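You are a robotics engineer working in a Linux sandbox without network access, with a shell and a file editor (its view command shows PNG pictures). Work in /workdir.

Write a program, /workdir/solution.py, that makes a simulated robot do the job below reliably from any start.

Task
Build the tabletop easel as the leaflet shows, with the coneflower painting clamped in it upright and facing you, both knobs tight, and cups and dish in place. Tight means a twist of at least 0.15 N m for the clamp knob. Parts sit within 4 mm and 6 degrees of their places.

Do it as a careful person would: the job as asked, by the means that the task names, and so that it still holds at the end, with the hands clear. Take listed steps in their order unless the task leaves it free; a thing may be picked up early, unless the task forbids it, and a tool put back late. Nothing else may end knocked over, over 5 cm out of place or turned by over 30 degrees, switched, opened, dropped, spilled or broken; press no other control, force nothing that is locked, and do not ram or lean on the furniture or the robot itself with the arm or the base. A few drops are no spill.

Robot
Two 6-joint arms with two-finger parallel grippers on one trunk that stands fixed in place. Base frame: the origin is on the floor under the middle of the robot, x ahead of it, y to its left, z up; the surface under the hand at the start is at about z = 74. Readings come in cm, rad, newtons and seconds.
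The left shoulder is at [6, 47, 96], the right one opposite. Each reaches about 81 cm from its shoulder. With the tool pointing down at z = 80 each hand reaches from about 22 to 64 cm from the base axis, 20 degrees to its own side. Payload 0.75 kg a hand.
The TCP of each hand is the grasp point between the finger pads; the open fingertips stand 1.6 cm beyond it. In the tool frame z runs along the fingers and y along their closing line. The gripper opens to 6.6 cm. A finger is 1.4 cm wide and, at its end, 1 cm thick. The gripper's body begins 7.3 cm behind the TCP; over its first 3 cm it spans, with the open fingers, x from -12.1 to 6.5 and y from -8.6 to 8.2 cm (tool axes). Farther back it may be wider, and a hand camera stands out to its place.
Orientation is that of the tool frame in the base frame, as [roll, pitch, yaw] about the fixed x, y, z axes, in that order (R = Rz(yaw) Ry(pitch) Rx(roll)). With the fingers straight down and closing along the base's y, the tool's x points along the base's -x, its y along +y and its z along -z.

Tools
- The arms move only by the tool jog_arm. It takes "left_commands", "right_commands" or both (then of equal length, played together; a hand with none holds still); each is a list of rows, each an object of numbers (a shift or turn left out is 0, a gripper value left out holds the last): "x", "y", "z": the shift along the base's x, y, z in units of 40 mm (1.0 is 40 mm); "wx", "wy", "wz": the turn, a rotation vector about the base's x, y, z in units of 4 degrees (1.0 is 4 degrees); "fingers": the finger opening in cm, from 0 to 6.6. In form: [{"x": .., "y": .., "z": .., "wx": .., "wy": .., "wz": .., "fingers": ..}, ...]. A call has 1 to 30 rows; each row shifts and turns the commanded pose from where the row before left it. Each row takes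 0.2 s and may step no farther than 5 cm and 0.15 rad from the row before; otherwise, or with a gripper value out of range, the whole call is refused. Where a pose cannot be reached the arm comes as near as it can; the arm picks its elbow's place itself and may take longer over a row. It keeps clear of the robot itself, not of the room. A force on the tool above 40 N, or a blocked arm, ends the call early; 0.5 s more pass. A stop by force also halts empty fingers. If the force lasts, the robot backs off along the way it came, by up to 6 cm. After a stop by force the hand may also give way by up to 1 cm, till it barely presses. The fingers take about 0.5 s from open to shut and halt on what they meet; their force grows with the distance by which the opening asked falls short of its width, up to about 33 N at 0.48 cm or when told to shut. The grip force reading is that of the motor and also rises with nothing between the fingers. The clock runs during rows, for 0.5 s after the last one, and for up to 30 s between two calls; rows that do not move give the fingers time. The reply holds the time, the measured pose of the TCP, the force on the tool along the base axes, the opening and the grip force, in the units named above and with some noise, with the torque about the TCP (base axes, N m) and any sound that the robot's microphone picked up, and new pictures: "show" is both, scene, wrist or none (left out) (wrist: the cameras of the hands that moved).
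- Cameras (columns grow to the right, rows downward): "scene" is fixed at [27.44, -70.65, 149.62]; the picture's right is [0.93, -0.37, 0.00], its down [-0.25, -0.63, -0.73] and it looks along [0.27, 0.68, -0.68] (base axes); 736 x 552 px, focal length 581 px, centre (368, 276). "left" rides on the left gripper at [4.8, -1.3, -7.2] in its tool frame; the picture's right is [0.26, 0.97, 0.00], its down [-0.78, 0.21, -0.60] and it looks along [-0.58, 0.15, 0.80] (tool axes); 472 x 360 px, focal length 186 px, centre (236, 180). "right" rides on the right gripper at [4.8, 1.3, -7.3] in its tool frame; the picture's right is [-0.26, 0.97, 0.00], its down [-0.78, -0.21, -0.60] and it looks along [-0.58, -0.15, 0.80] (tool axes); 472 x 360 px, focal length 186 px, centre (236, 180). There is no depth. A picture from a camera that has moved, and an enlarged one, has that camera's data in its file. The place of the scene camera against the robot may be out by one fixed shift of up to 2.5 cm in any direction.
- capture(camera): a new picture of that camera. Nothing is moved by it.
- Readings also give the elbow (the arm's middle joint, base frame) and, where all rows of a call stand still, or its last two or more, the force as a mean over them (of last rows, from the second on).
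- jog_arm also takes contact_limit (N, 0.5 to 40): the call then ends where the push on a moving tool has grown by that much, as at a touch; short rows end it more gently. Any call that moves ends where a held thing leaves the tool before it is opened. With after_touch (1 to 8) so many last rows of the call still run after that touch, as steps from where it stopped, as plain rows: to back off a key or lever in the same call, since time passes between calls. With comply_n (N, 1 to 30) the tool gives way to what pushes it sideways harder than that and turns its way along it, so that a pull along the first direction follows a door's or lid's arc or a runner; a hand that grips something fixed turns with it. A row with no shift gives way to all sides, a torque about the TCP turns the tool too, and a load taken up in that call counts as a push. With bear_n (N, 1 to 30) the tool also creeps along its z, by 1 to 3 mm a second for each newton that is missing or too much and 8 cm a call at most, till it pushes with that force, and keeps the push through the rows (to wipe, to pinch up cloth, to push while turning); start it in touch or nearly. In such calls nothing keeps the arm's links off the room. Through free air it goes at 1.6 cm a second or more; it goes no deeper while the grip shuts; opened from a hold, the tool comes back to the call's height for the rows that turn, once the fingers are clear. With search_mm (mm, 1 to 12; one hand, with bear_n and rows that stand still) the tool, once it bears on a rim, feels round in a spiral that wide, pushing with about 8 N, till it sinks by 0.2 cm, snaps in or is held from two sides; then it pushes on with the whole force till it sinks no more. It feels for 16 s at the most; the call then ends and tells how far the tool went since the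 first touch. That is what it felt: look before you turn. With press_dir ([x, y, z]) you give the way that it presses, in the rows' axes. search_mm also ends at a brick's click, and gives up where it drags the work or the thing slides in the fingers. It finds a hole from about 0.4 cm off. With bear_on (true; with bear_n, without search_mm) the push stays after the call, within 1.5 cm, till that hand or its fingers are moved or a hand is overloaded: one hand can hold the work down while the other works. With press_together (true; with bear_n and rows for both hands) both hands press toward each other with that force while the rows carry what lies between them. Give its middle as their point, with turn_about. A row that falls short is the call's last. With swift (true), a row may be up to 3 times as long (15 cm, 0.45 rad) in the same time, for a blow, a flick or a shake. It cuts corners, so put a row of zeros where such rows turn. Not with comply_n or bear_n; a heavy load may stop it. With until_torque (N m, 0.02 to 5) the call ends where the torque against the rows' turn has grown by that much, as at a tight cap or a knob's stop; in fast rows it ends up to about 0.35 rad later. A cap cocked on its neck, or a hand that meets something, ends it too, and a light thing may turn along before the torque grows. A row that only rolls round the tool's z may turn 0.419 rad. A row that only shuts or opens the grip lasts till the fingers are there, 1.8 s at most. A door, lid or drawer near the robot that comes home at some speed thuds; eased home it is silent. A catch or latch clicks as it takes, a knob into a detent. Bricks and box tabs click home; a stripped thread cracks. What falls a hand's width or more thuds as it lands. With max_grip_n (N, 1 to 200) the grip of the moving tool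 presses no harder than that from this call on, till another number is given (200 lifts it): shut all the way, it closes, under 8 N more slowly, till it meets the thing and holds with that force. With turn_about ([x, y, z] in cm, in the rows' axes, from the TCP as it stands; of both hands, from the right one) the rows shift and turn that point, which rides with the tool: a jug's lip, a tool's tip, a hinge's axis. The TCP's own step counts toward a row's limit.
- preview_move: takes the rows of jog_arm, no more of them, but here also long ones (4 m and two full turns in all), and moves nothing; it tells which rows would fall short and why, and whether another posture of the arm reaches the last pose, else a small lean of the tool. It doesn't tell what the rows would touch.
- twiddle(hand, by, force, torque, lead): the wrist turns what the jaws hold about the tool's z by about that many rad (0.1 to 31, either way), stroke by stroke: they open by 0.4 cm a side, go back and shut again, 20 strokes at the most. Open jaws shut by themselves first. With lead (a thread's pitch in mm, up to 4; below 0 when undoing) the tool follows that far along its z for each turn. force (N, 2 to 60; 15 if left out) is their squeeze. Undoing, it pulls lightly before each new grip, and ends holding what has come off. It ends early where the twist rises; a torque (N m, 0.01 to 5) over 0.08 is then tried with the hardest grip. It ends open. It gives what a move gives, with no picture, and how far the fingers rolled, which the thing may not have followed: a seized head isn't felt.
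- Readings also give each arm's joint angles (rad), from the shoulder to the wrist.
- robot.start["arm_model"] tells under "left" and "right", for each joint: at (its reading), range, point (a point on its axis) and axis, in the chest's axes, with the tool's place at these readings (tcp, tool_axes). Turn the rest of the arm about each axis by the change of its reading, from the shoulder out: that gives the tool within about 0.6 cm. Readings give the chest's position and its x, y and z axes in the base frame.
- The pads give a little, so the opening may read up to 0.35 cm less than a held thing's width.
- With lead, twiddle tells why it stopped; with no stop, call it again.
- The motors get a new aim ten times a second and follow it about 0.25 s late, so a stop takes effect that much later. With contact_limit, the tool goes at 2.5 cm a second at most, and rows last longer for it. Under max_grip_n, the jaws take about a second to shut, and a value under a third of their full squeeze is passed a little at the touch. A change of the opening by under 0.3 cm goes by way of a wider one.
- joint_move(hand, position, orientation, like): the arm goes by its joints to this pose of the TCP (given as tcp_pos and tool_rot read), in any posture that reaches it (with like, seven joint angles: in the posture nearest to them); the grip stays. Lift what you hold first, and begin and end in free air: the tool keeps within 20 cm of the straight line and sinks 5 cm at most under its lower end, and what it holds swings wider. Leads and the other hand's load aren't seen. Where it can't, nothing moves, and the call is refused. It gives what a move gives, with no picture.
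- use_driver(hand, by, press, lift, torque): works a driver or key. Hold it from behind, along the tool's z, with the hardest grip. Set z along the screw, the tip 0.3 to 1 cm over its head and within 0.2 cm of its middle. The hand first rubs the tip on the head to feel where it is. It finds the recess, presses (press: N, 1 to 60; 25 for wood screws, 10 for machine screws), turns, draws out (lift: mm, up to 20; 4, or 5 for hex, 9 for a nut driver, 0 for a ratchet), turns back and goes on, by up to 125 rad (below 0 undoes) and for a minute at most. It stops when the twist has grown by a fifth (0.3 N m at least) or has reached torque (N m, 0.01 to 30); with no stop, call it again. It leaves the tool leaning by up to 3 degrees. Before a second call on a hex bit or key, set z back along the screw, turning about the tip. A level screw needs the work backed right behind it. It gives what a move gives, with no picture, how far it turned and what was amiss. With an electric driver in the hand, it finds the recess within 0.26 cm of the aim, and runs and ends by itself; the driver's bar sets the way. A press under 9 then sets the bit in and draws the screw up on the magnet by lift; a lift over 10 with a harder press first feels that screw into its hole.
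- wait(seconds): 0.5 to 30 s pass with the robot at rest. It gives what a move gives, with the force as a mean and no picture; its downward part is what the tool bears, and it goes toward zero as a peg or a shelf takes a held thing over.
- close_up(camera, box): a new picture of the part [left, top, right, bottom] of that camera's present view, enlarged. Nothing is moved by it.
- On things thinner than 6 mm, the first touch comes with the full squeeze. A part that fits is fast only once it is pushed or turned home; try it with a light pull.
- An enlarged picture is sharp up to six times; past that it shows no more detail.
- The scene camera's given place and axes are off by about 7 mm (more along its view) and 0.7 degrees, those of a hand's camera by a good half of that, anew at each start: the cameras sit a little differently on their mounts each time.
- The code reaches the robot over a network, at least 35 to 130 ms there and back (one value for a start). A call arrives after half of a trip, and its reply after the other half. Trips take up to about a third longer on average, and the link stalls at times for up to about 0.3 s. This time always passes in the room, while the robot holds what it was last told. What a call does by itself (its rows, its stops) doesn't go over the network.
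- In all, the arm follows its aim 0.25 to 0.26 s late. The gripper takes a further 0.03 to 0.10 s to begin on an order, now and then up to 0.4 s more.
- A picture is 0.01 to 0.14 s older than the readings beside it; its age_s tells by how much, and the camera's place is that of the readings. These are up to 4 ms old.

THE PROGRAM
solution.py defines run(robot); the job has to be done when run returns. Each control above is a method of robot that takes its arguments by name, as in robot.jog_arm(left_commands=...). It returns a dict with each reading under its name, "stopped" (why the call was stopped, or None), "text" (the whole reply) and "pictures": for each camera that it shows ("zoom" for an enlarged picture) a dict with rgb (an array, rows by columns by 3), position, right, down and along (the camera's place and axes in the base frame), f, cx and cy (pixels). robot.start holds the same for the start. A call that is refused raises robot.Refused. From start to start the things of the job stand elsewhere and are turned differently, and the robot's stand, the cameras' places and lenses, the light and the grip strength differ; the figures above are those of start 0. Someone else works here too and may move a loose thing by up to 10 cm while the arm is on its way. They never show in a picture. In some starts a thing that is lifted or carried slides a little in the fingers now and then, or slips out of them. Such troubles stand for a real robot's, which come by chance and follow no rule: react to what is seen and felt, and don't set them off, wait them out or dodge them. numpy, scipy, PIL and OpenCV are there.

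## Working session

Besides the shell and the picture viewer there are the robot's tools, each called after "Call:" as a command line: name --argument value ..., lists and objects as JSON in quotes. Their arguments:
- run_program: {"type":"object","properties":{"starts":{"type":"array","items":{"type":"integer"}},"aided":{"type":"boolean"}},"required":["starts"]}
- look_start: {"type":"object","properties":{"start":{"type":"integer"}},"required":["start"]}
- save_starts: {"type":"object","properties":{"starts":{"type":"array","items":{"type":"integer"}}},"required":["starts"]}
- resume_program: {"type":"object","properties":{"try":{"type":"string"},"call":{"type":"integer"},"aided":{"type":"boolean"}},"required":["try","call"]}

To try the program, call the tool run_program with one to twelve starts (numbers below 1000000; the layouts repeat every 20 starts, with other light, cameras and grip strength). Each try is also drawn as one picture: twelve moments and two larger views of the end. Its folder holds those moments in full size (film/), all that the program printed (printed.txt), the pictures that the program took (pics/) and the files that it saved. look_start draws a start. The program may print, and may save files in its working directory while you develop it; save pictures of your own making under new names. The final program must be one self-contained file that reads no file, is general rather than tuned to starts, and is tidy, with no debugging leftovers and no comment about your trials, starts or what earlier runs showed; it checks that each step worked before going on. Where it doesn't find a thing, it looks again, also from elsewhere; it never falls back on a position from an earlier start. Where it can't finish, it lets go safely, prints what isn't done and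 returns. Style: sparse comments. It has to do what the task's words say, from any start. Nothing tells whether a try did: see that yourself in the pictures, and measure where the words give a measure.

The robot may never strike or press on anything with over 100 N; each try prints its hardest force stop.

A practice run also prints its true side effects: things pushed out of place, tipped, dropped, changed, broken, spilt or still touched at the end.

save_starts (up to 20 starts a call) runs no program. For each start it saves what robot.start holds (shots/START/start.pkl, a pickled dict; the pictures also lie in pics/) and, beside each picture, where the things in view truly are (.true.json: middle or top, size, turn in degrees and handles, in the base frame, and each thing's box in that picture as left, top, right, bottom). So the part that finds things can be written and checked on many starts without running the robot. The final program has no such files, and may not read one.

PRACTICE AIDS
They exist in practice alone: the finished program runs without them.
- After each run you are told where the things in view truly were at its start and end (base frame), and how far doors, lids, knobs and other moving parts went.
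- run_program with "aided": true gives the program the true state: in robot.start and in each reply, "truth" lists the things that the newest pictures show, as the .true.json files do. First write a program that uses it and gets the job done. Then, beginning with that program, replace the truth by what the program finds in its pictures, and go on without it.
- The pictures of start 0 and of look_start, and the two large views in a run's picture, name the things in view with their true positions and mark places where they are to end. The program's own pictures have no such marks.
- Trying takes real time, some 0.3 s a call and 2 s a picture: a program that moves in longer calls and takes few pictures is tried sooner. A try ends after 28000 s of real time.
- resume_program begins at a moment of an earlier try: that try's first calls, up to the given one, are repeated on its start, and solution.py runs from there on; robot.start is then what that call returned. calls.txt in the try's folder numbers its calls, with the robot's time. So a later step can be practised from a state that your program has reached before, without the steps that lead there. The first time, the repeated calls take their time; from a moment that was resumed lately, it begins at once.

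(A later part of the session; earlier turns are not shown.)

```bash
cd /workdir && cat src/e_arm.py src/b_parts.py
```

```text
# ---------------------------------------------------------------- the arms

AXES = (Z, Y, Y, X, Y, X)
LINKS = (EYE, EYE, shift(5.955, 0, 30) @ turn(Y, -90), shift(30), EYE, EYE)
FLANGE = shift(19.97) @ turn(Y, 90)
PLAY = np.array([1.5, 12.5, 6.5, 2.5, 3.5, 2.0]) * 1e-3
GIVE = np.array([0, 2.6, 2.0, 9.0, 8.0, 0]) * 1e-3
WANDER = np.array([0.9, 0.9, 1.0, 1.5, 1.5, 1.2]) * 1e-3
PACE = np.array([3.0, 3.0, 2.5, 1.0, 1.2, 0.8])
OPEN = 6.6
BEARING, SKIM = {'bear_n': 1.5, 'press_dir': [0, 0, -1]}, [1]


def spin(axis, angles):
    i, j = (np.argmax(axis) + 1) % 3, (np.argmax(axis) + 2) % 3
    T = np.tile(EYE, np.shape(angles) + (1, 1))
    T[..., i, i] = T[..., j, j] = np.cos(angles)
    T[..., j, i], T[..., i, j] = np.sin(angles), -np.sin(angles)
    return T


def joint_frames(q):
    """The frames of the six joints and of the tool, from the shoulder."""
    frames = [EYE]
    for j in range(6):
        frames.append(frames[-1] @ LINKS[j] @ spin(AXES[j], q[..., j]))
    return frames[1:] + [frames[-1] @ FLANGE]


def joint_angles(T):
    """Both wrist postures that put the tool at T, from the shoulder; NaN where it is out of reach."""
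    wrist, upper = T[..., :3, 3] - 19.97 * T[..., :3, 2], np.hypot(5.955, 30)
    cosine = (np.sum(wrist ** 2, -1) - upper ** 2 - 900) / (60 * upper)
    bend = np.arccos(np.where(np.abs(cosine) < 1, cosine, np.nan))
    yaw, kink = np.arctan2(wrist[..., 1], wrist[..., 0]), np.arctan2(5.955, 30)
    lift = (np.arctan2(norm(wrist[..., :2], axis=-1), wrist[..., 2]) - kink
            - np.arctan2(30 * np.sin(bend), upper + 30 * cosine))
    M = (spin(Z, yaw) @ spin(Y, lift + bend + kink - np.pi / 2)).swapaxes(-1, -2) @ T @ spin(Y, -np.pi / 2)
    pitch = np.arccos(np.clip(M[..., 0, 0], -1, 1))
    return np.stack([np.stack([yaw, lift, bend + kink, np.arctan2(s * M[..., 1, 0], -s * M[..., 2, 0]), s * pitch,
                               np.arctan2(s * M[..., 0, 1], s * M[..., 0, 2])], -1) for s in (1, -1)], -2)


def leeway(q):
    """How far the joints are from their limits."""
    bracket = np.maximum(-np.cos(q[..., 5]) * np.sign(q[..., 4]), 0)
    return np.nan_to_num(np.min([2.2 - np.abs(q[..., 0]), 1.24 - np.abs(q[..., 1]), q[..., 2] - 0.36, 2.75 - q[..., 2],
                                 3.0 - np.abs(q[..., 3]), 3.0 - np.abs(q[..., 5]), q[..., 4] + 1.8,
                                 2.1 - 0.45 * bracket - np.abs(q[..., 4])], 0), nan=-1)


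def sag(q):
    """By how much each joint comes to rest short of its aim under the arm's weight."""
    frames = joint_frames(q)
    weights = ((1, apply(frames[1], (2, 0, 20)), 0.078), (2, apply(frames[2], (13, 0, 0)), 0.074),
               (5, apply(frames[6], (-1, 0, -11)), 0.088))
    moments = [sum(w * np.cross(p - frames[j][..., :3, 3], Z) for link, p, w in weights if link >= j) for j in range(6)]
    return GIVE * np.stack([np.sum(moments[j] * (frames[j][..., :3, :3] @ AXES[j]), -1) for j in range(6)], -1)


def joint_twists(frames):
    back = inv(frames[6])
    return np.array([adjoint(back @ f)[:, 3:] @ axis for f, axis in zip(frames, AXES)]).T


def as_rows(aims):
    T = joint_frames(np.array(aims))[6]
    steps = [np.r_[(b - a)[:3, 3] / 4, rotvec(b @ inv(a)) / DEG / 4] for a, b in zip(T, T[1:])]
    shares = [int(max(norm(step[:3]) / 1.2, norm(step[3:]) / 2.1)) + 1 for step in steps]
    return [dict(zip(('x', 'y', 'z', 'wx', 'wy', 'wz'), map(float, step / n))) for step, n in zip(steps, shares) for _ in range(n)]


class Hand(Body):
    """The tool's frame: the joints' readings with a fixed and a wandering error for each."""

    def __init__(self, name, shape, shoulder):
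        super().__init__(name, shape, parent=shoulder)
        self.q, self.trim = np.zeros(6), np.zeros(12)

    @property
    def error(self):
        return self.trim[:6] + self.trim[6:]

    def basis(self):
        return self.twists

    def move(self, step):
        self.trim = self.trim + step
        self.frames = joint_frames(self.q + self.error)
        self.local, self.twists = self.frames[6], np.tile(joint_twists(self.frames), 2)


class Arm:
    def __init__(self, robot, belief, side, trunk):
        self.robot, self.belief, self.side, self.name = robot, belief, side, 'left' if side > 0 else 'right'
        self.signs = np.array([-side, 1, 1, -side, 1, -side])
        self.root = shift(6, 47 * side, 96)
        self.shoulder = Body('shoulder', local=self.root, parent=trunk)
        self.hand = Hand(self.name + ' hand', gripper_shape(side), self.shoulder)
        self.camera = Body(self.name + ' camera', local=MOUNTS[side], parent=self.hand)
        self.tips = [Body('finger', TIPS[s], parent=self.hand) for s in SIDES]
        self.fingers = [Body('finger', FINGERS[s], parent=self.hand) for s in SIDES]
        self.links = [Body('link', shape, parent=self.shoulder) for shape in (UPPER_ARM, FOREARM)]
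        self.body_balls = np.vstack([self.hand.shape.balls() + (0, 0, 0, 0.5), WRIST_BALLS])
        belief.forget(self.shoulder, spread(0.3, 0.3))
        belief.forget(self.hand, np.diag(np.r_[np.array([0.7, 0.7, 0.7, 2.5, 2.5, 2.5]) * DEG, WANDER] ** 2))
        belief.forget(self.camera, spread(0.3, 0.45))
        self.read(robot.start)
        self.held, self.home, self.target, self.aim = None, None, None, self.q + sag(self.q)

    @property
    def q(self):
        return self.hand.q

    @property
    def T(self):
        return self.hand.T

    @property
    def origin(self):
        """Where the next path begins: while the arm presses on something, where it is trying to get to."""
        return self.q if self.target is None else self.target

    @property
    def bodies(self):
        return [self.hand] + self.fingers + self.links

    def bodies_at(self, q, gap=OPEN):
        frames = [self.shoulder.T @ f for f in joint_frames(q + self.hand.error)]
        poses = [frames[6]] + [frames[6] @ shift(y=s * gap / 2) for s in SIDES] + frames[1:3]
        return [Body(body.name, body.shape, T) for body, T in zip(self.bodies, poses)]

    def read(self, reply):
        q = np.delete(reply[self.name + '_joint angles'], 2) * self.signs
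        tool = pose(reply[self.name + '_tcp_pos'], Rotation.from_euler('xyz', reply[self.name + '_tool_rot']).as_matrix())
        frames, weight = joint_frames(q), np.array([0.07, 0.07, 0.07, 1, 1, 1])
        J = joint_twists(frames) * weight[:, None]
        q = q + np.linalg.solve(J.T @ J + np.eye(6), J.T @ (weight * offset(inv(self.root @ frames[6]) @ tool)))
        self.gap, self.force = reply[self.name + '_finger_gap'], np.array(reply[self.name + '_force'])
        self.torque, self.time = np.array(reply[self.name + '_wrist_torque']), reply['time_s']
        kept = np.r_[np.ones(6), np.full(6, np.exp(-norm(q - self.q) / 0.15))]
        slot, P = self.belief.slots[self.hand], self.belief.P
        P[slot] *= kept[:, None]
        P[:, slot] *= kept
        P[slot, slot] += np.diag((1 - kept ** 2) * np.r_[WANDER, WANDER] ** 2)
        self.hand.q = q
        self.hand.move((kept - 1) * self.hand.trim)
        for s, tip, finger in zip(SIDES, self.tips, self.fingers):
            tip.local = finger.local = shift(y=s * self.gap / 2)
        self.links[0].local, self.links[1].local = self.hand.frames[1:3]

    def fk(self, q):
        return self.shoulder.T @ joint_frames(q + self.hand.error)[6]

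    def ik(self, T):
        return joint_angles(inv(self.shoulder.T) @ T) - self.hand.error

    def hand_balls(self, gap):
        """Balls round the hand, in the tool's frame."""
        gap = np.asarray(gap, float)[..., None, None]
        fingers = [FINGER_BALLS * (1, s, 1, 1) + gap * (0, s / 2, 0, 0) for s in SIDES]
        return np.concatenate(fingers + [self.body_balls + 0 * gap], -2)

    def room(self, q, gap, bodies, load=None):
        """How near the arm comes to the bodies at each q; load is a held part's balls in the tool's frame."""
        frames = [self.shoulder.T @ f for f in joint_frames(q + self.hand.error)]
        groups = [(frames[6], self.hand_balls(gap)), (frames[2], FOREARM_BALLS)] + ([] if load is None else [(frames[6], load)])
        centres = np.concatenate([apply(T, balls[..., :3]) for T, balls in groups], -2)
        radii = np.concatenate([np.broadcast_to(balls[..., 3], T.shape[:-2] + balls.shape[-2:-1]) for T, balls in groups], -1)
        elbow = clearance(apply(frames[1], 30 * Z)[..., None, :], 5.5, [body for body in bodies if body.shape is ROOM])
        return np.minimum(clearance(centres, radii, bodies), elbow)

    def load(self):
        if self.held:
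            balls = self.held.shape.balls()
            return np.c_[apply(self.held.local, balls[:, :3]), balls[:, 3]]

    def reach(self, tracks, gap, bodies, least=0.0):
        """For tracks of hand poses (N, W, 4, 4): the cost of each, infinite where it won't do, and its joint angles."""
        q = self.ik(tracks)
        spare = np.minimum(leeway(q), np.abs(q[..., 4]) - 0.12).min(1)
        jump = np.abs(np.diff(q, axis=1, prepend=q[:, :1])).max((1, 3))
        cost = np.where((spare > 0.03) & (jump < 1.0), 0.12 / np.maximum(spare, 0.03) + jump + 1.5 * (q[:, 0, :, 4] < 0)
                        + 0.1 * np.abs(q[:, 0, :, 3]) ** 2 + 0.03 * np.abs(q[:, 0, :, 5]) ** 2, np.inf)
        q, cost = q[np.arange(len(q)), :, cost.argmin(1)], cost.min(1)
        gap, room = np.broadcast_to(gap, cost.shape), np.full(len(cost), 3.0)
        for w in range(q.shape[1]):
            ok = np.isfinite(cost) & (room > least)
            room[ok] = np.minimum(room[ok], self.room(q[ok, w], gap[ok], bodies))
        return np.where(room > least, cost + 0.25 / (np.maximum(room - least, 0) + 0.15), np.inf), q

    def route(self, goal, bodies):
        """A path to the joint angles goal that keeps clear of the bodies, by a lazily checked road map."""
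        load, ends = self.load(), np.array([self.q, goal])
        near = np.minimum(self.room(ends, self.gap, bodies, load) - 0.1, 1.5)
        up = self.held.local[:3, 2] if self.held and self.held.name in ('cup', 'dish') else None
        level = 0 if up is None else min((self.fk(ends)[:, 2, :3] @ up).min() - 0.05, 0.8)
        bent = 0.1 if ends[:, 4].min() > 0.1 else -np.inf

        def free(q):
            away = norm((q[:, None] - ends) * PACE, axis=-1)
            ok = (leeway(q) > min(0, leeway(ends).min() - 0.01)) & (q[:, 4] > bent)
            ok &= up is None or self.fk(q)[:, 2, :3] @ up > level
            ok[ok] = self.room(q[ok], self.gap, bodies, load) > np.minimum((near + 1.5 * away).min(1), 1.5)[ok]
            return ok

        def passable(a, b):
            q = np.linspace(a, b, int(norm((b - a) * PACE) / 0.08) + 2)
            return free(q[::5]).all() and free(q).all()

        if passable(*ends):
            return [goal]
        for noise in (0.25, 0.5, 0.9, 0.35, 0.7, 1.2):
            T = self.fk(ends)[:, None]
            lifted = self.ik(np.concatenate([shift(z=np.array([4, 9, 16])) @ T, T @ shift(z=np.array([-4, -9, -14]))], 1))
            mixed = ends[0] + np.clip(RANDOM.uniform(-0.2, 1.2, (500, 1)), 0, 1) * (ends[1] - ends[0])
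            mixed += RANDOM.normal(size=(500, 6)) * noise * (0.6, 0.7, 0.7, 1, 1, 1) - (0, 0.8 * noise, 0, 0, 0, 0)
            nodes = np.vstack([lifted.reshape(-1, 6), mixed[:160 if up is None else 500]])
            nodes = np.vstack([ends, nodes[free(nodes)][:140]])
            lengths = norm((nodes[:, None] - nodes) * PACE, axis=-1)
            lengths, checked = lengths + 0.25 * lengths ** 1.5 + 0.6, set()
            lengths[0, 1] = lengths[1, 0] = 0
            for _ in range(150):
                before, path = dijkstra(lengths, indices=0, return_predecessors=True)[1], [1]
                while path[0] > 0:
                    path.insert(0, before[path[0]])
                if path[0] < 0:
                    break
                for a, b in zip(path, path[1:]):
                    if (a, b) not in checked and not passable(nodes[a], nodes[b]):
                        lengths[a, b] = lengths[b, a] = 0
                        break
                    checked.add((a, b))
                else:
                    return list(nodes[path[1:]])
        raise Mishap('no clear way for the %s arm' % self.name)

    def line(self, poses, whole=True):
        """Joint angles along straight lines of the hand through these poses, or as far as the arm can follow them."""
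        path = [self.origin]
        for T in np.reshape(poses, (-1, 4, 4)):
            here = self.fk(path[-1])
            count = int(max(apart(here, T)[0], apart(here, T)[1] / 4)) + 1
            for q in self.ik(blend(here, T, np.arange(1, count + 1) / count)):
                q = q[np.argmin(np.nan_to_num(norm(q - path[-1], axis=1), nan=9))]
                if leeway(q) < -0.05 or np.abs(q - path[-1]).max() > 0.6:
                    if whole:
                        raise Mishap('the %s arm cannot follow a line' % self.name)
                    return path
                path.append(q)
        return path[1:]

    def aims(self, path, step):
        """Aims for the joints, row by row, that lead them along the path by their sag and friction."""
        knots = np.array([self.origin] + list(path))
        fine = np.vstack([np.linspace(a, b, int(np.abs(b - a).max() / 0.02) + 1, endpoint=False)
                          for a, b in zip(knots, knots[1:])] + [knots[-1]])
        T = joint_frames(fine)[6]
        cm, degrees = apart(T[1:], T[:-1])
        run = np.r_[0, np.cumsum(np.max([cm, degrees / 2.2, np.abs(np.diff(fine, axis=0)).max(1) * 20], 0) + 1e-6)]
        ramp = np.minimum(np.arange(1, 600) * 0.34, 1) * step
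        count = next(n for n in range(1, 600) if np.minimum(ramp[:n], ramp[n - 1::-1]).sum() >= run[-1])
        marks = np.r_[0, 0, np.cumsum(np.minimum(ramp[:count], ramp[count - 1::-1]))]
        q = np.stack([np.interp(marks * run[-1] / marks[-1], run, column) for column in fine.T], 1)
        lead = self.aim - sag(self.origin) - self.origin
        excess = lead - np.clip(lead, -PLAY, PLAY)
        leads = [lead - excess + np.clip(0.35 * excess, -0.002, 0.002)]
        for moving in np.diff(q[1:], axis=0)[np.r_[0, 0:count]]:
            leads.append(np.where(np.abs(moving) > 1e-5, np.sign(moving) * PLAY, np.clip(leads[-1], -PLAY, PLAY)))
        return q + sag(q) + leads

    def send(self, rows, **options):
        reply = self.robot.jog_arm(**{self.name + '_commands': rows}, **options)
        for arm in self.pair:
            arm.read(reply)
        if reply['stopped']:
            self.aim, self.target = self.q, None
            raise Mishap(reply['stopped'])
        return reply

    def drive(self, aims, fingers=None, target=None, **limits):
        """Plays the aims, of which the first is the present one."""
        rows, self.aim, self.target = as_rows(aims) + [{}], aims[-1], target
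        if fingers is not None:
            rows[0]['fingers'] = float(np.clip(fingers, 0, OPEN))
        for part in np.array_split(rows, (len(rows) + 29) // 30):
            self.send(list(part), **limits)

    def follow(self, path, step=3.2, fingers=None, pressing=False, **limits):
        self.drive(self.aims(path, step), fingers, path[-1] if pressing else None, **limits)

    def settle(self, T, within=0.08, point=np.zeros(3), free=np.zeros(3), tries=6):
        """Brings a point of the tool to its place for the pose T, any error along the direction free counting less."""
        for _ in range(tries):
            error = apply(self.T, point) - apply(T, point)
            if norm(error - 0.7 * free * (free @ error)) < within and apart(self.T, T)[1] < 8 * within:
                break
            q = self.line(T)[-1]
            aims = self.aims([np.where(np.abs(q - self.q) * PACE > 0.0012, q, self.q)], 1.5)
            # The controller passes over small changes of aim; a brief roll makes it take up the last one.
            self.drive(np.vstack([aims[:-1], aims[-1] - np.copysign((0, 0, 0, 0, 0, 0.02), aims[-1] - self.q), aims[-1]]))

    def slide(self, poses, step=1.5, **options):
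        self.follow(self.line(poses), step, **options)

    def skim(self, start, end, bearing=True):
        """Slides the fingertips from start to end, bearing lightly on what is under them."""
        way, lag = unit((end - start)[:3, 3]), 0
        self.settle(shift(z=0.5) @ start, 0.2, PAD)
        SK = SKIM[0] and bearing #DEV
        if SK: self.slide(shift(z=-0.15) @ start, 0.7, pressing=True); self.send([{}] * 3, **BEARING) #DEV
        else: self.slide(shift(z=-0.35) @ start, 0.7, pressing=True) #DEV
        log('   skim down',(self.T - start)[:3,3],self.force) #DEV
        for _ in range(3):
            self.slide(pose(lag * way - 0.15 * Z) @ end, 0.4, pressing=True, **(BEARING if SK else {}))
            left = (end - self.T)[:3, 3] @ way
            log('   skim left %.2f'%left,(self.T - end)[:3,3],self.force) #DEV
            if left < 0.25:
                break
            lag += min(left, 0.8)
        self.target = None

    def draw_back(self, cm=5.0, first_step=EYE):
        """Draws the hand back along its fingers, after a first step in the world's axes."""
        self.target = None
        self.follow(self.line(first_step @ self.T @ shift(z=np.array((0, -cm))), False), 1.5)

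    def twist(self, T):
        """The torque on the tool about the z axis of T, in N m."""
        return (self.torque + np.cross((self.T - T)[:3, 3] / 100, self.force)) @ T[:3, 2]

    def grip(self, gap, force=None):
        self.send([{'fingers': float(np.clip(gap, 0, OPEN))}], **({'max_grip_n': force} if force else {}))


# ---------------------------------------------------------------- the kit and the gripper
# Each part has x towards the easel's back, y to its left and z up, as it sits in the finished easel.

TABLE_Z, BOARD_Z = 74.0, 75.1
PLATE, SPAN, LEAN = 1.75, 5.5, 12.0
SOCKET, SHAFT, SHOULDER, STUD, PEG_HOLE = 3.65, 23.3, 23.55, 25.4, 6.5
FRAME = shift(2.19, 0, 2.24) @ turn(Y, LEAN)
SIDES = (1, -1)


def socket_block(y):
    top = apply(FRAME, box((-1.49, 1.49), (y - 1.785, y + 1.785), (SOCKET,)))
    return np.vstack([top, top - np.outer(top[:, 2] - PLATE, FRAME[:3, 2] / FRAME[2, 2])])


def bar(xs, zs, half=8.8):
    return box(xs, (-half, half), zs)


def slots():
    return [box((-0.77, 0.77), (s * SPAN - 1.07, s * SPAN + 1.07), (0, 1.6)) for s in SIDES]


RESTS = ([box((-9.5, -2.5), (y - 0.39, y + 0.39), (0, 1.4)) for y in (28.72, 36.72)]
         + [box((x - 0.39, x + 0.39), (13.4, 21.4), (0, 0.8)) for x in (-10, 5)]
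         + [box((-3.9, -1.72), (y - 0.39, y + 0.39), (0, 1.2)) for y in (-16, -31)]
         + [box((11.7, 13.5), (s * 3.5 - 0.9, s * 3.5 + 0.9), (0, 2.2)) for s in SIDES])
SHAPES = {
    'board': Shape([box((-16.5, 16.5), (-42, 42), (TABLE_Z - BOARD_Z, 0))], step=0.4, blur=0.2),
    'rests': Shape(RESTS, [lathe([(0.33, 0.5), (0.33, 2.2)], 12.6, s * 3.5) for s in SIDES], blur=0.05),
    'leaflet': Shape([box((0, 0.3), (-21, 21), (0, 29.7))], step=0.5, blur=0.2),
    'base': Shape([box((-9.65, 9.65), (-10.5, 10.5), (0, PLATE))] + [socket_block(s * SPAN) for s in SIDES],
                  [apply(FRAME @ shift(y=s * SPAN), bar((-0.72, 0.72), (0, SOCKET), 1.02)) for s in SIDES]
                  + [lathe([(2.19, PLATE - 0.7), (2.19, PLATE)], -6.365, s * 7.21) for s in SIDES]
                  + [bar((-8.65, -4.08), (PLATE - 0.7, PLATE), 3.39)]),
    'upright': Shape([np.vstack([bar((-0.69, 0.69), (0, SHAFT), 0.99), bar((-0.48, 0.48), (SHOULDER,), 0.78)]),
                      lathe([(0.285, SHOULDER), (0.285, STUD)], sides=12)],
                     [apply(shift(z=PEG_HOLE) @ turn(Y, 90), lathe([(0.33, -0.7), (0.33, 0.7)], sides=16))], step=0.1),
    'peg': Shape([lathe([(0.62, 0), (0.7, 0.08), (0.7, 1.42), (0.62, 1.5)]),
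                  lathe([(0.17, -2), (0.285, -1.82), (0.285, 0)], sides=16)], step=0.06),
    'ledge': Shape([bar((-3.6, 1.5), (0, 1.6)), bar((-3.6, -3.15), (1.6, 2.28)), bar((-1.9, -1.45), (1.6, 2.28))], slots()),
    'painting': Shape([bar((-0.2, 0.2), (0, 11), 8)]),
    'clamp': Shape([bar((-1.9, 1.5), (0, 1.6)), bar((-1.9, -1.45), (-0.7, 0))], slots()),
    'rail': Shape([bar((-1.2, 1.2), (0, 1.2), 7.5)], [lathe([(0.39, 0), (0.39, 1.2)], 0, s * SPAN, 16) for s in SIDES]),
    'knob': Shape([lathe([(1.25, 0.42), (1.34, 0.52), (1.34, 1.5), (1.25, 1.6)]), lathe([(0.75, 0), (0.75, 0.42)])],
                  [lathe([(0.32, 0), (0.32, 1.6)], sides=16)], step=0.1, blur=0.055, rough=True),
    'cup': Shape([lathe([(1.9, 0), (2.1, 0.2), (2.1, 3.6)])], [lathe([(1.95, 0.3), (1.95, 3.6)])], blur=0.05),
    'dish': Shape([np.vstack([prism(octagon(2.2, 3.3, 0.3), (0.15, 1.62)), prism(octagon(2.07, 3.17, 0.26), (0, 1.75))])],
                  [box((-1.9, 1.9), (-3, 3), (0.3, 1.75))], blur=0.07,
                  keep=lambda P: (np.abs(P[:, :2]) > (2, 3.1)).any(1) ^ (P[:, 2] > 1.74)),
}


def tip_shape(side):
    """The edges of a finger that the hand's own camera sees."""
    wedge = np.vstack([box((-0.21, 0.815), (0.02, 0.08), (1.56,)), box((-2.51, 2.07), (0.636, 3.13), (-5,))])
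    window = np.vstack([box((0.173,), (0.188, 0.932), (-0.265,)), box((-1.5, 1.136), (0.633, 3.133), (-5,))])

    def telling(P):
        inner = side * P[:, 1] < 0.04 + 0.094 * (1.56 - P[:, 2])
        near = P[:, 0] > 0.77 + 0.191 * (1.56 - P[:, 2])
        return (P[:, 2] > np.where(P[:, 0] < 0.17, -4.6, np.where(inner, -3.2, -2))) & (inner | near)

    return Shape([wedge * (1, side, 1)], [window * (1, side, 1)], step=0.08, keep=telling)


def finger_section(back):
    return box((-max(0.7, 0.25 + 0.36 * back), 0.7 + 0.22 * back + 0.9 * (back > 6)),
               (0.08 * min(back, 6.5) * (back > 2), np.clip(0.1 + 0.47 * back, 1, 3.2)), (1.6 - back,))


def gripper_shape(side):
    return Shape([box((-2.3, 2.3), (-7, 7), (-10, -7.5)), box((-2, 2), (-8.3, 8.3), (-10.3, -9)),
                  box((-3.1, 3.1), (-3.9, 3.9), (-17, -7.8)), box((-12.1, -3), (-2.3, 2.3), (-14, -7.6)),
                  box((3, 6.5), (-2.7 * side, 0.1 * side), (-10, -7.4)), box((-2.7, 2.7), (-2.7, 2.7), (-23, -17))], step=None)


PAD = np.array((0, 0, 1.0))
CUTS = (0, 0.9, 1.9, 2.9, 4, 5.6, 7.2)
TIPS = {s: tip_shape(s) for s in SIDES}
FINGERS = {s: Shape([np.vstack([finger_section(a), finger_section(b)]) * (1, s, 1) for a, b in zip(CUTS, CUTS[1:])], step=None)
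           for s in SIDES}
FINGER_BALLS = np.array([(*corner, 0) for back in CUTS for corner in finger_section(back)]
                        + [(*finger_section(b).mean(0), 0.2 * b) for b in (1.1, 2, 3.2, 4.7, 6.4)])
WRIST_BALLS = np.array([(0, 0, -20, 4.6)])
FOREARM_BALLS = np.array([(x, 0, 0, 4.8) for x in range(2, 30, 5)])
UPPER_ARM = Shape([box((-3, 7), (-4, 4), (0, 33))], step=None)
FOREARM = Shape([box((-3, 17), (-4.3, 4.3), (-3, 3)), box((17, 32), (-3.4, 3.4), (-2.8, 2.8))], step=None)
MOUNTS = {1: nudge(np.array((4.8, -1.3, -7.33, -0.5445, -0.4177, 1.2643))),
          -1: nudge(np.array((4.8, 1.3, -7.33, -0.4497, -0.5806, 1.759)))}
TRUNK = Shape([box((-30, 18), (-62, 62), (0, 84.5)), box((-30, -4), (-32, 32), (84, 160))], step=None)
TABLE = Shape([box((-20.7, 46), (-70, 70), (-9, TABLE_Z - BOARD_Z))], step=None)
ROOM = Shape([box((-60, 46), (72, 90), (-9, 90)), box((26, 46), (-70, 70), (44, 90))], step=None)
```

```bash
cd /workdir && cat src/f_bench.py devtail.py
```

```text
# ---------------------------------------------------------------- the bench and looking at it

class Part(Body):
    def __init__(self, name):
        super().__init__(name, SHAPES[name])
        self.found = self.placed = self.level = False
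        self.side = 0

    @property
    def held(self):
        return isinstance(self.parent, Hand)

    @property
    def corners(self):
        return apply(self.T, self.shape.corners)


class Bench:
    def __init__(self, robot):
        self.robot, self.belief = robot, Belief()
        self.trunk = Body('trunk', TRUNK)
        self.arms = [Arm(robot, self.belief, side, self.trunk) for side in SIDES]
        for arm, other in zip(self.arms, self.arms[::-1]):
            arm.pair, arm.other = self.arms, other
        self.camera = Body('scene camera', local=stated_pose(robot.start['pictures']['scene']), parent=self.trunk)
        self.belief.forget(self.trunk, spread((2.5, 2.5, 0.5), (0.2, 0.2, 1.2)))
        self.belief.forget(self.camera, spread(1.5, 0.8))
        self.board = Body('board', SHAPES['board'], shift(47, 0, BOARD_Z))
        self.rests = Body('rests', SHAPES['rests'], parent=self.board)
        self.leaflet = Body('leaflet', SHAPES['leaflet'], shift(23, 35, TABLE_Z - BOARD_Z) @ turn(Y, 27), self.board)
        self.table, room = Body('table', TABLE, parent=self.board), Body('room', ROOM, parent=self.board)
        self.fixed = [self.board, self.rests, self.leaflet, self.table, room, self.trunk]
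        self.kit = [Part(name) for name in KIT]
        self.base = self.kit[0]
        for body in [self.leaflet] + self.kit:
            self.belief.forget(body, spread(0, 0))

    @property
    def parts(self):
        return [p for p in self.kit if p.found]

    def blockers(self):
        return self.fixed[:3] + self.parts

    def obstacles(self, arm, without=()):
        return self.fixed + arm.other.bodies + [p for p in self.parts if p is not arm.held and p not in without]

    def travel(self, arm, q, fingers=None):
        for _ in range(4):
            arm.follow(arm.route(q, self.obstacles(arm)), fingers=None if arm.held else fingers)
            if np.abs(arm.q - q).max() < 0.08:
                return
        raise Mishap('the %s arm did not get to its place' % arm.name)

    def park(self, arm):
        """Draws the arm back to where it is least in the scene camera's way."""
        if arm.home is None:
            homes = np.array([(yaw * arm.side, *fold) for yaw in (0, 0.3, 0.7, 1.2, 1.6)
                              for fold in ((-1.0, 2.15, 0, 1.3, 0), (-1.1, 2.5, 0, 0.5, 0), (-0.6, 0.9, 0, 0.6, 0))])
            points = apply(self.board.T, box(np.arange(-20, 25, 4), np.arange(-46, 50, 4), (1, 20)))
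            covered = [hidden(self.camera.T[:3, 3], points, arm.bodies_at(q)).mean() for q in homes]
            cost = covered + 0.0003 * np.arange(len(homes)) + (arm.room(homes, OPEN, self.fixed) < 2.9)
            arm.home = homes[np.argmin(cost)]
        if norm(arm.q - arm.home) > 0.2:
            self.travel(arm, arm.home)

    def screens(self, arm=None):
        return arm.fingers + arm.other.bodies if arm else self.arms[0].bodies + self.arms[1].bodies + [self.trunk]

    def pixels(self, arm, points):
        """Where the points lie in the whole picture of a hand's camera or the scene's, as shares of its size."""
        whole, camera = self.robot.start['pictures'][arm.name if arm else 'scene'], arm.camera if arm else self.camera
        local = apply(inv(camera.T), points)
        return whole['f'] * local[:, :2] / np.maximum(local[:, 2:], 0.1) / whole['rgb'].shape[1::-1] + 0.5

    def shows(self, arm, points, without=()):
        """The share of the points that a hand's camera or the scene's can see."""
        eye = (arm.camera if arm else self.camera).T[:3, 3]
        covered = hidden(eye, points, self.screens(arm) + [b for b in self.blockers() if b not in without])
        return np.mean(~covered & np.all(np.abs(self.pixels(arm, points) - 0.5) < 0.48, 1))

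    def snap(self, arm=None, points=None, most=5.5):
        """A view from a hand's camera or else the scene's, enlarged round the points if there are any."""
        if points is None:
            return self.crop(arm)
        uv = np.clip(self.pixels(arm, points), 0, 1)
        return self.crop(arm, (uv.min(0) + uv.max(0)) / 2, max(np.ptp(uv, axis=0).max() * 1.15, 1 / most))

    def crop(self, arm, middle=None, share=1.0):
        name = arm.name if arm else 'scene'
        if share < 0.85:
            corner, size = np.clip(middle - share / 2, 0, 1 - share), self.robot.start['pictures'][name]['rgb'].shape[1::-1]
            reply = self.robot.close_up(camera=name, box=[int(v) for v in np.r_[corner * size, (corner + share) * size]])
        else:
            reply = self.robot.capture(camera=name)
        return View(reply['pictures']['zoom' if share < 0.85 else name], arm.camera if arm else self.camera, self.screens(arm))

    def tiles(self):
        """Enlarged scene views that cover the table."""
        uv = self.pixels(None, apply(self.board.T, box(np.arange(-20, 29, 4), np.arange(-48, 53, 4), (-1, 3))))
        uv, views = uv[np.all((uv > 0) & (uv < 1), 1)], []
        middles = box(*[np.linspace(0.2, 0.8, 13)] * 2, (0,))[:, :2]
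        while len(uv):
            inside = np.abs(uv - middles[:, None]).max(2) < 0.2001
            best = np.argmax(inside.sum(1) * inside[:, np.argmax(norm(uv - uv.mean(0), axis=1))])
            views.append(self.crop(None, middles[best], 0.43))
            uv = uv[~inside[best]]
        return views

    def fit(self, views, bodies, least=0.45):
        return fit(self.belief, views, bodies, self.blockers(), least)[0] >= least

    def borne_out(self, views, part):
        """How well the views bear out the part's pose."""
        match = matches(views, part, self.blockers())
        return match.mean() if len(match) > 20 else 0.0

    def belied(self, views, part, least):
        """Whether the views should show much of the part, and don't."""
        match = matches(views, part, self.blockers())
        return len(match) > max(20, 0.45 * len(matches(views, part, []))) and match.mean() < least

    def orient(self, view, without=()):
        """Places a view's camera by all that lies still in it."""
        return self.fit([view], [self.board, self.rests] + [p for p in self.parts if p not in without and not p.held], 0.35)

    def unsettle(self, part, cm):
        """Allows for the part having stirred by about that much."""
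        half, middle = np.ptp(part.shape.corners, axis=0) / 2, part.T @ pose(part.shape.centre)
        if part.held:
            self.belief.loosen(part, spread((cm, 0.1 * cm, cm), (3 * cm, 12 * cm, 2 * cm)), part.parent.T @ pose(PAD))
        elif part.level:
            self.belief.loosen(part, spread((cm, cm, 0.003), (0.01, 0.01, cm / part.shape.radius / DEG)), pose(part.centre))
        else:
            self.belief.loosen(part, spread(0.7 * cm, cm / np.sqrt(half @ half - half ** 2) / DEG), middle)

    def vantage(self, arm, points, distance, way=-Z, leeway_degrees=35):
        """Joint angles from which a hand's camera sees the points from about that distance along that way."""
        points = np.reshape(points, (-1, 3))
        sights = unit(unit(way) + RANDOM.normal(size=(700, 3)) * leeway_degrees * DEG / 2)
        ranges = distance * RANDOM.uniform(0.85, 1.25, 700)
        R = rot(sights * RANDOM.uniform(-np.pi, np.pi, (700, 1))) @ swing(unit((0, -0.3, 1)), sights)
        cameras = pose(points.mean(0) - sights * ranges[:, None], R)
        bodies = self.obstacles(arm)
        cost, q = arm.reach((cameras @ inv(arm.camera.local))[:, None], OPEN, bodies, 2.0)
        cost += 0.25 * norm((q[:, 0] - arm.q) * PACE, axis=1) + (between(sights, way) / leeway_degrees) ** 2
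        best = [i for i in np.argsort(np.nan_to_num(cost, nan=np.inf))[:25] if np.isfinite(cost[i])]
        if not best:
            raise Mishap('the %s hand has no place to look from' % arm.name)
        return q[min(best, key=lambda i: cost[i] + 4 * hidden(cameras[i, :3, 3], points, bodies).mean()), 0]

    def find_board(self):
        view = self.snap()
        outlines = [Outline(view, body, [self.board], 8) for body in (self.board, self.rests)]
        shifts = box(np.arange(-14, 14.1, 0.7), np.arange(-20, 20.1, 0.7), (0,))
        score = sum(weight * view.edge_score(view.project(apply(o.body.T, o.body.shape.P[o.index]) + shifts[:, None]),
                                             o.normal, 2).mean(1) for o, weight in zip(outlines, (1, 0.3)))
        self.board.local = pose(shifts[np.argmax(score)]) @ self.board.local
        if not self.orient(view):
            raise Mishap('the board was not found')
        self.belief.loosen(self.leaflet, spread((3, 4, 0.05), (0.1, 0.7, 4)), pose(self.leaflet.T[:3, 3]))
        found = any(self.fit([view], [self.leaflet], 0.55) for _ in range(4))
        self.leaflet.local = shift(-1.5 if found else -4) @ self.leaflet.local
        self.belief.forget(self.leaflet, spread(0, 0))

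    def ground(self):
        return Ground([self.board, self.rests, self.table] + [p for p in self.parts if p is self.base and p.placed])

    def adopt(self, part, poses, views):
        """Fits the part from each of these poses, then turned over and laid level, and keeps what is borne out best."""
        before, results = self.belief.save(), [(0, 0, None, 0, None)]

        def weigh(T, favour, level=False):
            part.local, part.parent, part.found, part.level = T, None, True, level
            self.belief.forget(part, spread(0.04, 0.3))
            self.unsettle(part, 0.25)
            self.fit(views, [part], 0.3)
            match = matches(views, part, self.blockers())
            log('   ',part.name,'%.2f'%favour,len(match),'%.2f %.0f'%(np.sum(match)/(len(match)+1e-9),np.sum(match-.45)),part.T[2,:3].round(2),part.centre.round(1)) #DEV
            if len(match) > 12:
                results.append((favour * np.sum(match - 0.45), match.mean(), part.T, favour, self.belief.save()))
            self.belief.restore(before)

        for T, favour in poses:
            weigh(T, favour)
        _, share, T, favour, _ = max(results, key=first)
        for flip in FLIPS.get(part.name, ()) if share > 0.45 else ():
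            weigh(T @ flip, favour * (0.8 if (T @ flip)[2, :3] @ UPS[part.name][0] < -0.5 else 1))
        for _, share, T, favour, _ in sorted(results, key=first)[-2:]:
            level = self.ground().level(part.name, T) if share > 0.45 else None
            if level is not None:
                weigh(level, 1.25 * favour, True)
        _, share, _, _, best = max(results, key=first)
        if share > 0.58:
            self.belief.restore(best)
        return share > 0.58

    def seek(self, parts, views, last=None):
        """Looks for these parts in the views: everywhere, or round the pose in which one was last known."""
        search = Search(views, self.board, self.leaflet, self.ground(), [p for p in self.parts if p is not self.base or not p.placed])
        for part in parts:
            for _ in range(2):
                poses, scores = search.candidates(part.name, None if last is None else apply(last, part.shape.centre), 14)
                likely = [(T, s) for T, s in zip(poses, scores) if s > max(0.65 * scores[0], 0.12)]
                if self.adopt(part, likely + ([] if last is None else [(last, max(scores[0], 0.12))]), views):
                    search.known.append(part)
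                    sight = unit(part.centre - views[0].camera.T[:3, 3])
                    self.belief.loosen(part, spread((0, 0, 0.05 if part.level else 0.35), 0), pose(part.centre, swing(Z, sight)))
                    break

    def survey(self):
        """Checks that the loose parts lie where they were thought to, and finds those that don't."""
        for arm in self.arms:
            self.park(arm)
        views = self.tiles()
        for view in views:
            self.orient(view)
        for part in self.parts:
            if part.parent is None and not part.placed:
                self.unsettle(part, 0.1)
                self.fit(views, [part], 0.55)
                part.found = not self.belied(views, part, 0.55)
        self.seek([p for p in self.kit if not p.found], views)

    def hunt(self):
        """Looks for the missing parts again, from new places."""
        self.survey()
        for arm in self.arms:
            for place in RANDOM.permutation(box((-10, 2, 15), (3, 24, 44), (0,)))[:, :2]:
                if len(self.parts) < len(self.kit) and not arm.held:
                    with contextlib.suppress(Mishap):
                        self.scan(arm, [place], 26)
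            self.park(arm)

    def scan(self, arm, places, distance=34):
        """Looks at these places on the board with a hand's camera, for the parts that are still missing too."""
        for x, y in places:
            self.travel(arm, self.vantage(arm, apply(self.board.T, (x, y * arm.side, 0)), distance), OPEN)
            view = self.snap(arm)
            if self.orient(view) and len(self.parts) < len(self.kit):
                self.seek([p for p in self.kit if not p.found], [view])

    def gauge_camera(self, arm):
        """Finds how the hand's camera sits, from the fingers at two openings."""
        for gap in (2.0, OPEN):
            arm.grip(gap)
            arm.send([{}])
            view = self.snap(arm)
            view.screens = arm.tips
            fit(self.belief, [view], arm.tips, [])

    def get_bearings(self):
        for arm in self.arms:
            self.park(arm)
        self.find_board()
        for arm in self.arms:
            arm.home = None
        self.survey()
        for arm in self.arms:
            self.gauge_camera(arm)
            self.scan(arm, ((-8, 8), (14, 10), (12, 32), (-8, 30)))
            self.park(arm)
        if len(self.parts) < len(self.kit):
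            self.hunt()


# ======== dev tail
import pickle as _pk, time as _time, glob as _glob, os as _os
_LOG=sys.stdout if globals().get('OFFLINE') else open('log.txt','w',buffering=1); _CALLS=[0,0.0]; _BENCH=[None]; _PIC={}
_MOV=sys.stdout if globals().get('OFFLINE') else open('moves.txt','w',buffering=1)
np.set_printoptions(precision=2,suppress=True,linewidth=200)
LIMIT_=3600; WALL_=6000; MISH_=8; _T0=_time.time(); _MISH=[0]
class _Cap(BaseException): pass
def log(*a): _MISH[0]+=a[0]=='MISHAP'; print('%d %.0f|'%tuple(_CALLS),*a,file=_LOG)
def _state(b):
    allb=list(b.belief.slots)+[b.board]
    def ref(x): return None if x is None else allb.index(x)
    return dict(P=b.belief.P.copy(),
        bodies=[dict(name=x.name,local=x.local,parent=ref(x.parent),q=getattr(x,'q',None),trim=getattr(x,'trim',None),extra={k:v for k,v in vars(x).items() if isinstance(v,(int,float,str,bool,np.floating,np.bool_,np.integer)) and k!='name'}) for x in allb],
        arms=[dict(aim=a.aim,home=a.home,gap=a.gap,held=ref(a.held),extra={k:v for k,v in vars(a).items() if k in('width','target','closing')}) for a in b.arms],call=_CALLS[0],
        extra={k:v for k,v in vars(b).items() if k in('done','stage')})
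def _load(b,s):
    allb=list(b.belief.slots)+[b.board]
    for x,d in zip(allb,s['bodies']):
        x.local=d['local']; x.parent=None if d['parent'] is None else allb[d['parent']]; vars(x).update(d['extra'])
        if d['q'] is not None: x.q=d['q']; x.trim=d['trim']; x.move(np.zeros(12))
    if s['P'] is not None: b.belief.P=s['P'].copy()
    vars(b).update(s.get('extra',{}))
    for a,d in zip(b.arms,s['arms']):
        a.aim=d['aim']; a.home=d['home']; a.held=None if d['held'] is None else allb[d['held']]; vars(a).update(d['extra'])
        T=a.root@joint_frames(a.q)[6]; a.read({a.name+'_tcp_pos':T[:3,3],a.name+'_tool_rot':Rotation.from_matrix(T[:3,:3]).as_euler('xyz'),a.name+'_joint angles':np.insert(a.q*a.signs,2,0),a.name+'_finger_gap':d['gap'],a.name+'_force':[0,0,0],a.name+'_wrist_torque':[0,0,0],'time_s':0})
    return allb
TN={'easel base':'base','easel upright':'upright','easel ledge':'ledge','stop peg':'peg','water cup':'cup','coneflower painting':'painting','top clamp':'clamp','head rail':'rail','porcelain dish':'dish','clamp knob':'knob'}
def versus(b,truth):
    tb=[t for t in truth if t['name']=='easel board']
    if not tb: return
    W=b.board.T@inv(shift(*tb[0]['centre'][:2],BOARD_Z)@turn(Z,tb[0]['yaw']+90))
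    for p in b.kit:
        c=[(norm(apply(W,t['centre'])-p.centre),t) for t in truth if TN.get(t['name'])==p.name]
        if not p.found: log('VS',p.name,'MISSING')
        elif c: e,t=min(c,key=first); log('VS %-8s'%p.name,'err',p.centre-apply(W,t['centre']),'up',p.T[2,:3],'tilt',t['tilt'],'yaw %.0f %.0f'%(heading(p.T),t['yaw']+90),'BAD' if e>.35 else '')
def checkpoint(tag):
    _pk.dump(dict(_state(_BENCH[0]),pictures=_BENCH[0].robot.start['pictures']),open('ck_%s.pkl'%tag,'wb')); log('CHECKPOINT',tag,'cpu %.0f'%_time.process_time())
class _Robot:
    def __init__(s,r): s.r=r; s.start=r.start; s.Refused=r.Refused; s.truth=r.start.get('truth'); s.n=0; _os.makedirs('d',exist_ok=True)
    def __getattr__(s,name):
        def call(**k):
            if _CALLS[1]>LIMIT_ or _time.time()-_T0>WALL_ or _MISH[0]>MISH_: raise _Cap()
            o=getattr(s.r,name)(**k); _CALLS[0]+=1; _CALLS[1]=o.get('time_s',_CALLS[1]); s.last=o
            if 'left_joint angles' in o and _BENCH[0]:
                print(_CALLS[0],name,*[(a.name[0],(np.delete(o[a.name+'_joint angles'],2)*a.signs).round(2).tolist(),a.aim.round(2).tolist(),o[a.name+'_force'],o[a.name+'_finger_gap']) for a in _BENCH[0].arms if a.name+'_commands' in k],o['text'][:300].split('time_s')[0].replace('\n',' '),file=_MOV)
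            if o.get('truth'): s.truth=o['truth']
            if o.get('stopped'): log('STOP',o['stopped'][:200])
            t=o.get('text','')
            for w in ('sound','thud','click','crack'):
                if w in t: log('SOUND',[l for l in t.split('\n') if w in l][0][:150]); break
            for cam,p in (o.get('pictures') or {}).items():
                n=_CALLS[0]; p['call']=n; cv2.imwrite('d/%d.png'%n,np.asarray(p['rgb'])[...,::-1],[cv2.IMWRITE_PNG_COMPRESSION,1])
                st=_state(_BENCH[0]); st['P']=st['P']
                _pk.dump(dict(meta={a:b for a,b in p.items() if a!='rgb'},cam=k.get('camera',cam),state=st,truth=o.get('truth')),open('d/%d.pkl'%n,'wb'))
            return o
        return call
_vi=View.__init__
def _vinit(s,p,*a,**k): _vi(s,p,*a,**k); s.call=p.get('call',0)
View.__init__=_vinit
_fit=fit
def fit(belief,views,bodies,blockers,least=0.45):
    T0=[b.T for b in bodies]; t=_time.process_time(); r=_fit(belief,views,bodies,blockers,least); b=bodies[-1]
    log('  fit',[v.call for v in views],'+'.join(x.name for x in bodies) if len(bodies)<4 else 'many','%.2f n%d'%r,'moved %.2f %.1f'%apart(T0[-1],b.T),'' if r[0]>=least else 'REJECT','%.2fs'%(_time.process_time()-t))
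    if _BENCH[0] is not None and views and not globals().get('OFFLINE'):
        st=_state(_BENCH[0]); st['P']=None
        for v in views: _pk.dump(st,open('d/%d.after'%v.call,'wb'))
    return r
_bi=Bench.__init__
def _binit(s,r): _BENCH[0]=s; _bi(s,r)
Bench.__init__=_binit

def resumed(robot,ck,cls):
    s=_pk.load(open('/workdir/runs/'+ck+'.pkl','rb')); now=robot.start
    robot=_Robot(robot); st=_pk.load(open('/workdir/shots/%d/start.pkl'%(int(ck.split('start')[1].split('/')[0])%20),'rb'))
    robot.start=dict(st,pictures=s.get('pictures',st['pictures'])); b=cls(robot); _load(b,s); _CALLS[0]=s['call']
    if 'left_tcp_pos' in now:
        for a in b.arms: a.read(now)
    return b
def guarded(f):
    import traceback
    try: f()
    except _Cap: log('CAPPED'); print('CAPPED')
    except Exception: log(traceback.format_exc()); print('EXC',traceback.format_exc()[-300:])
```

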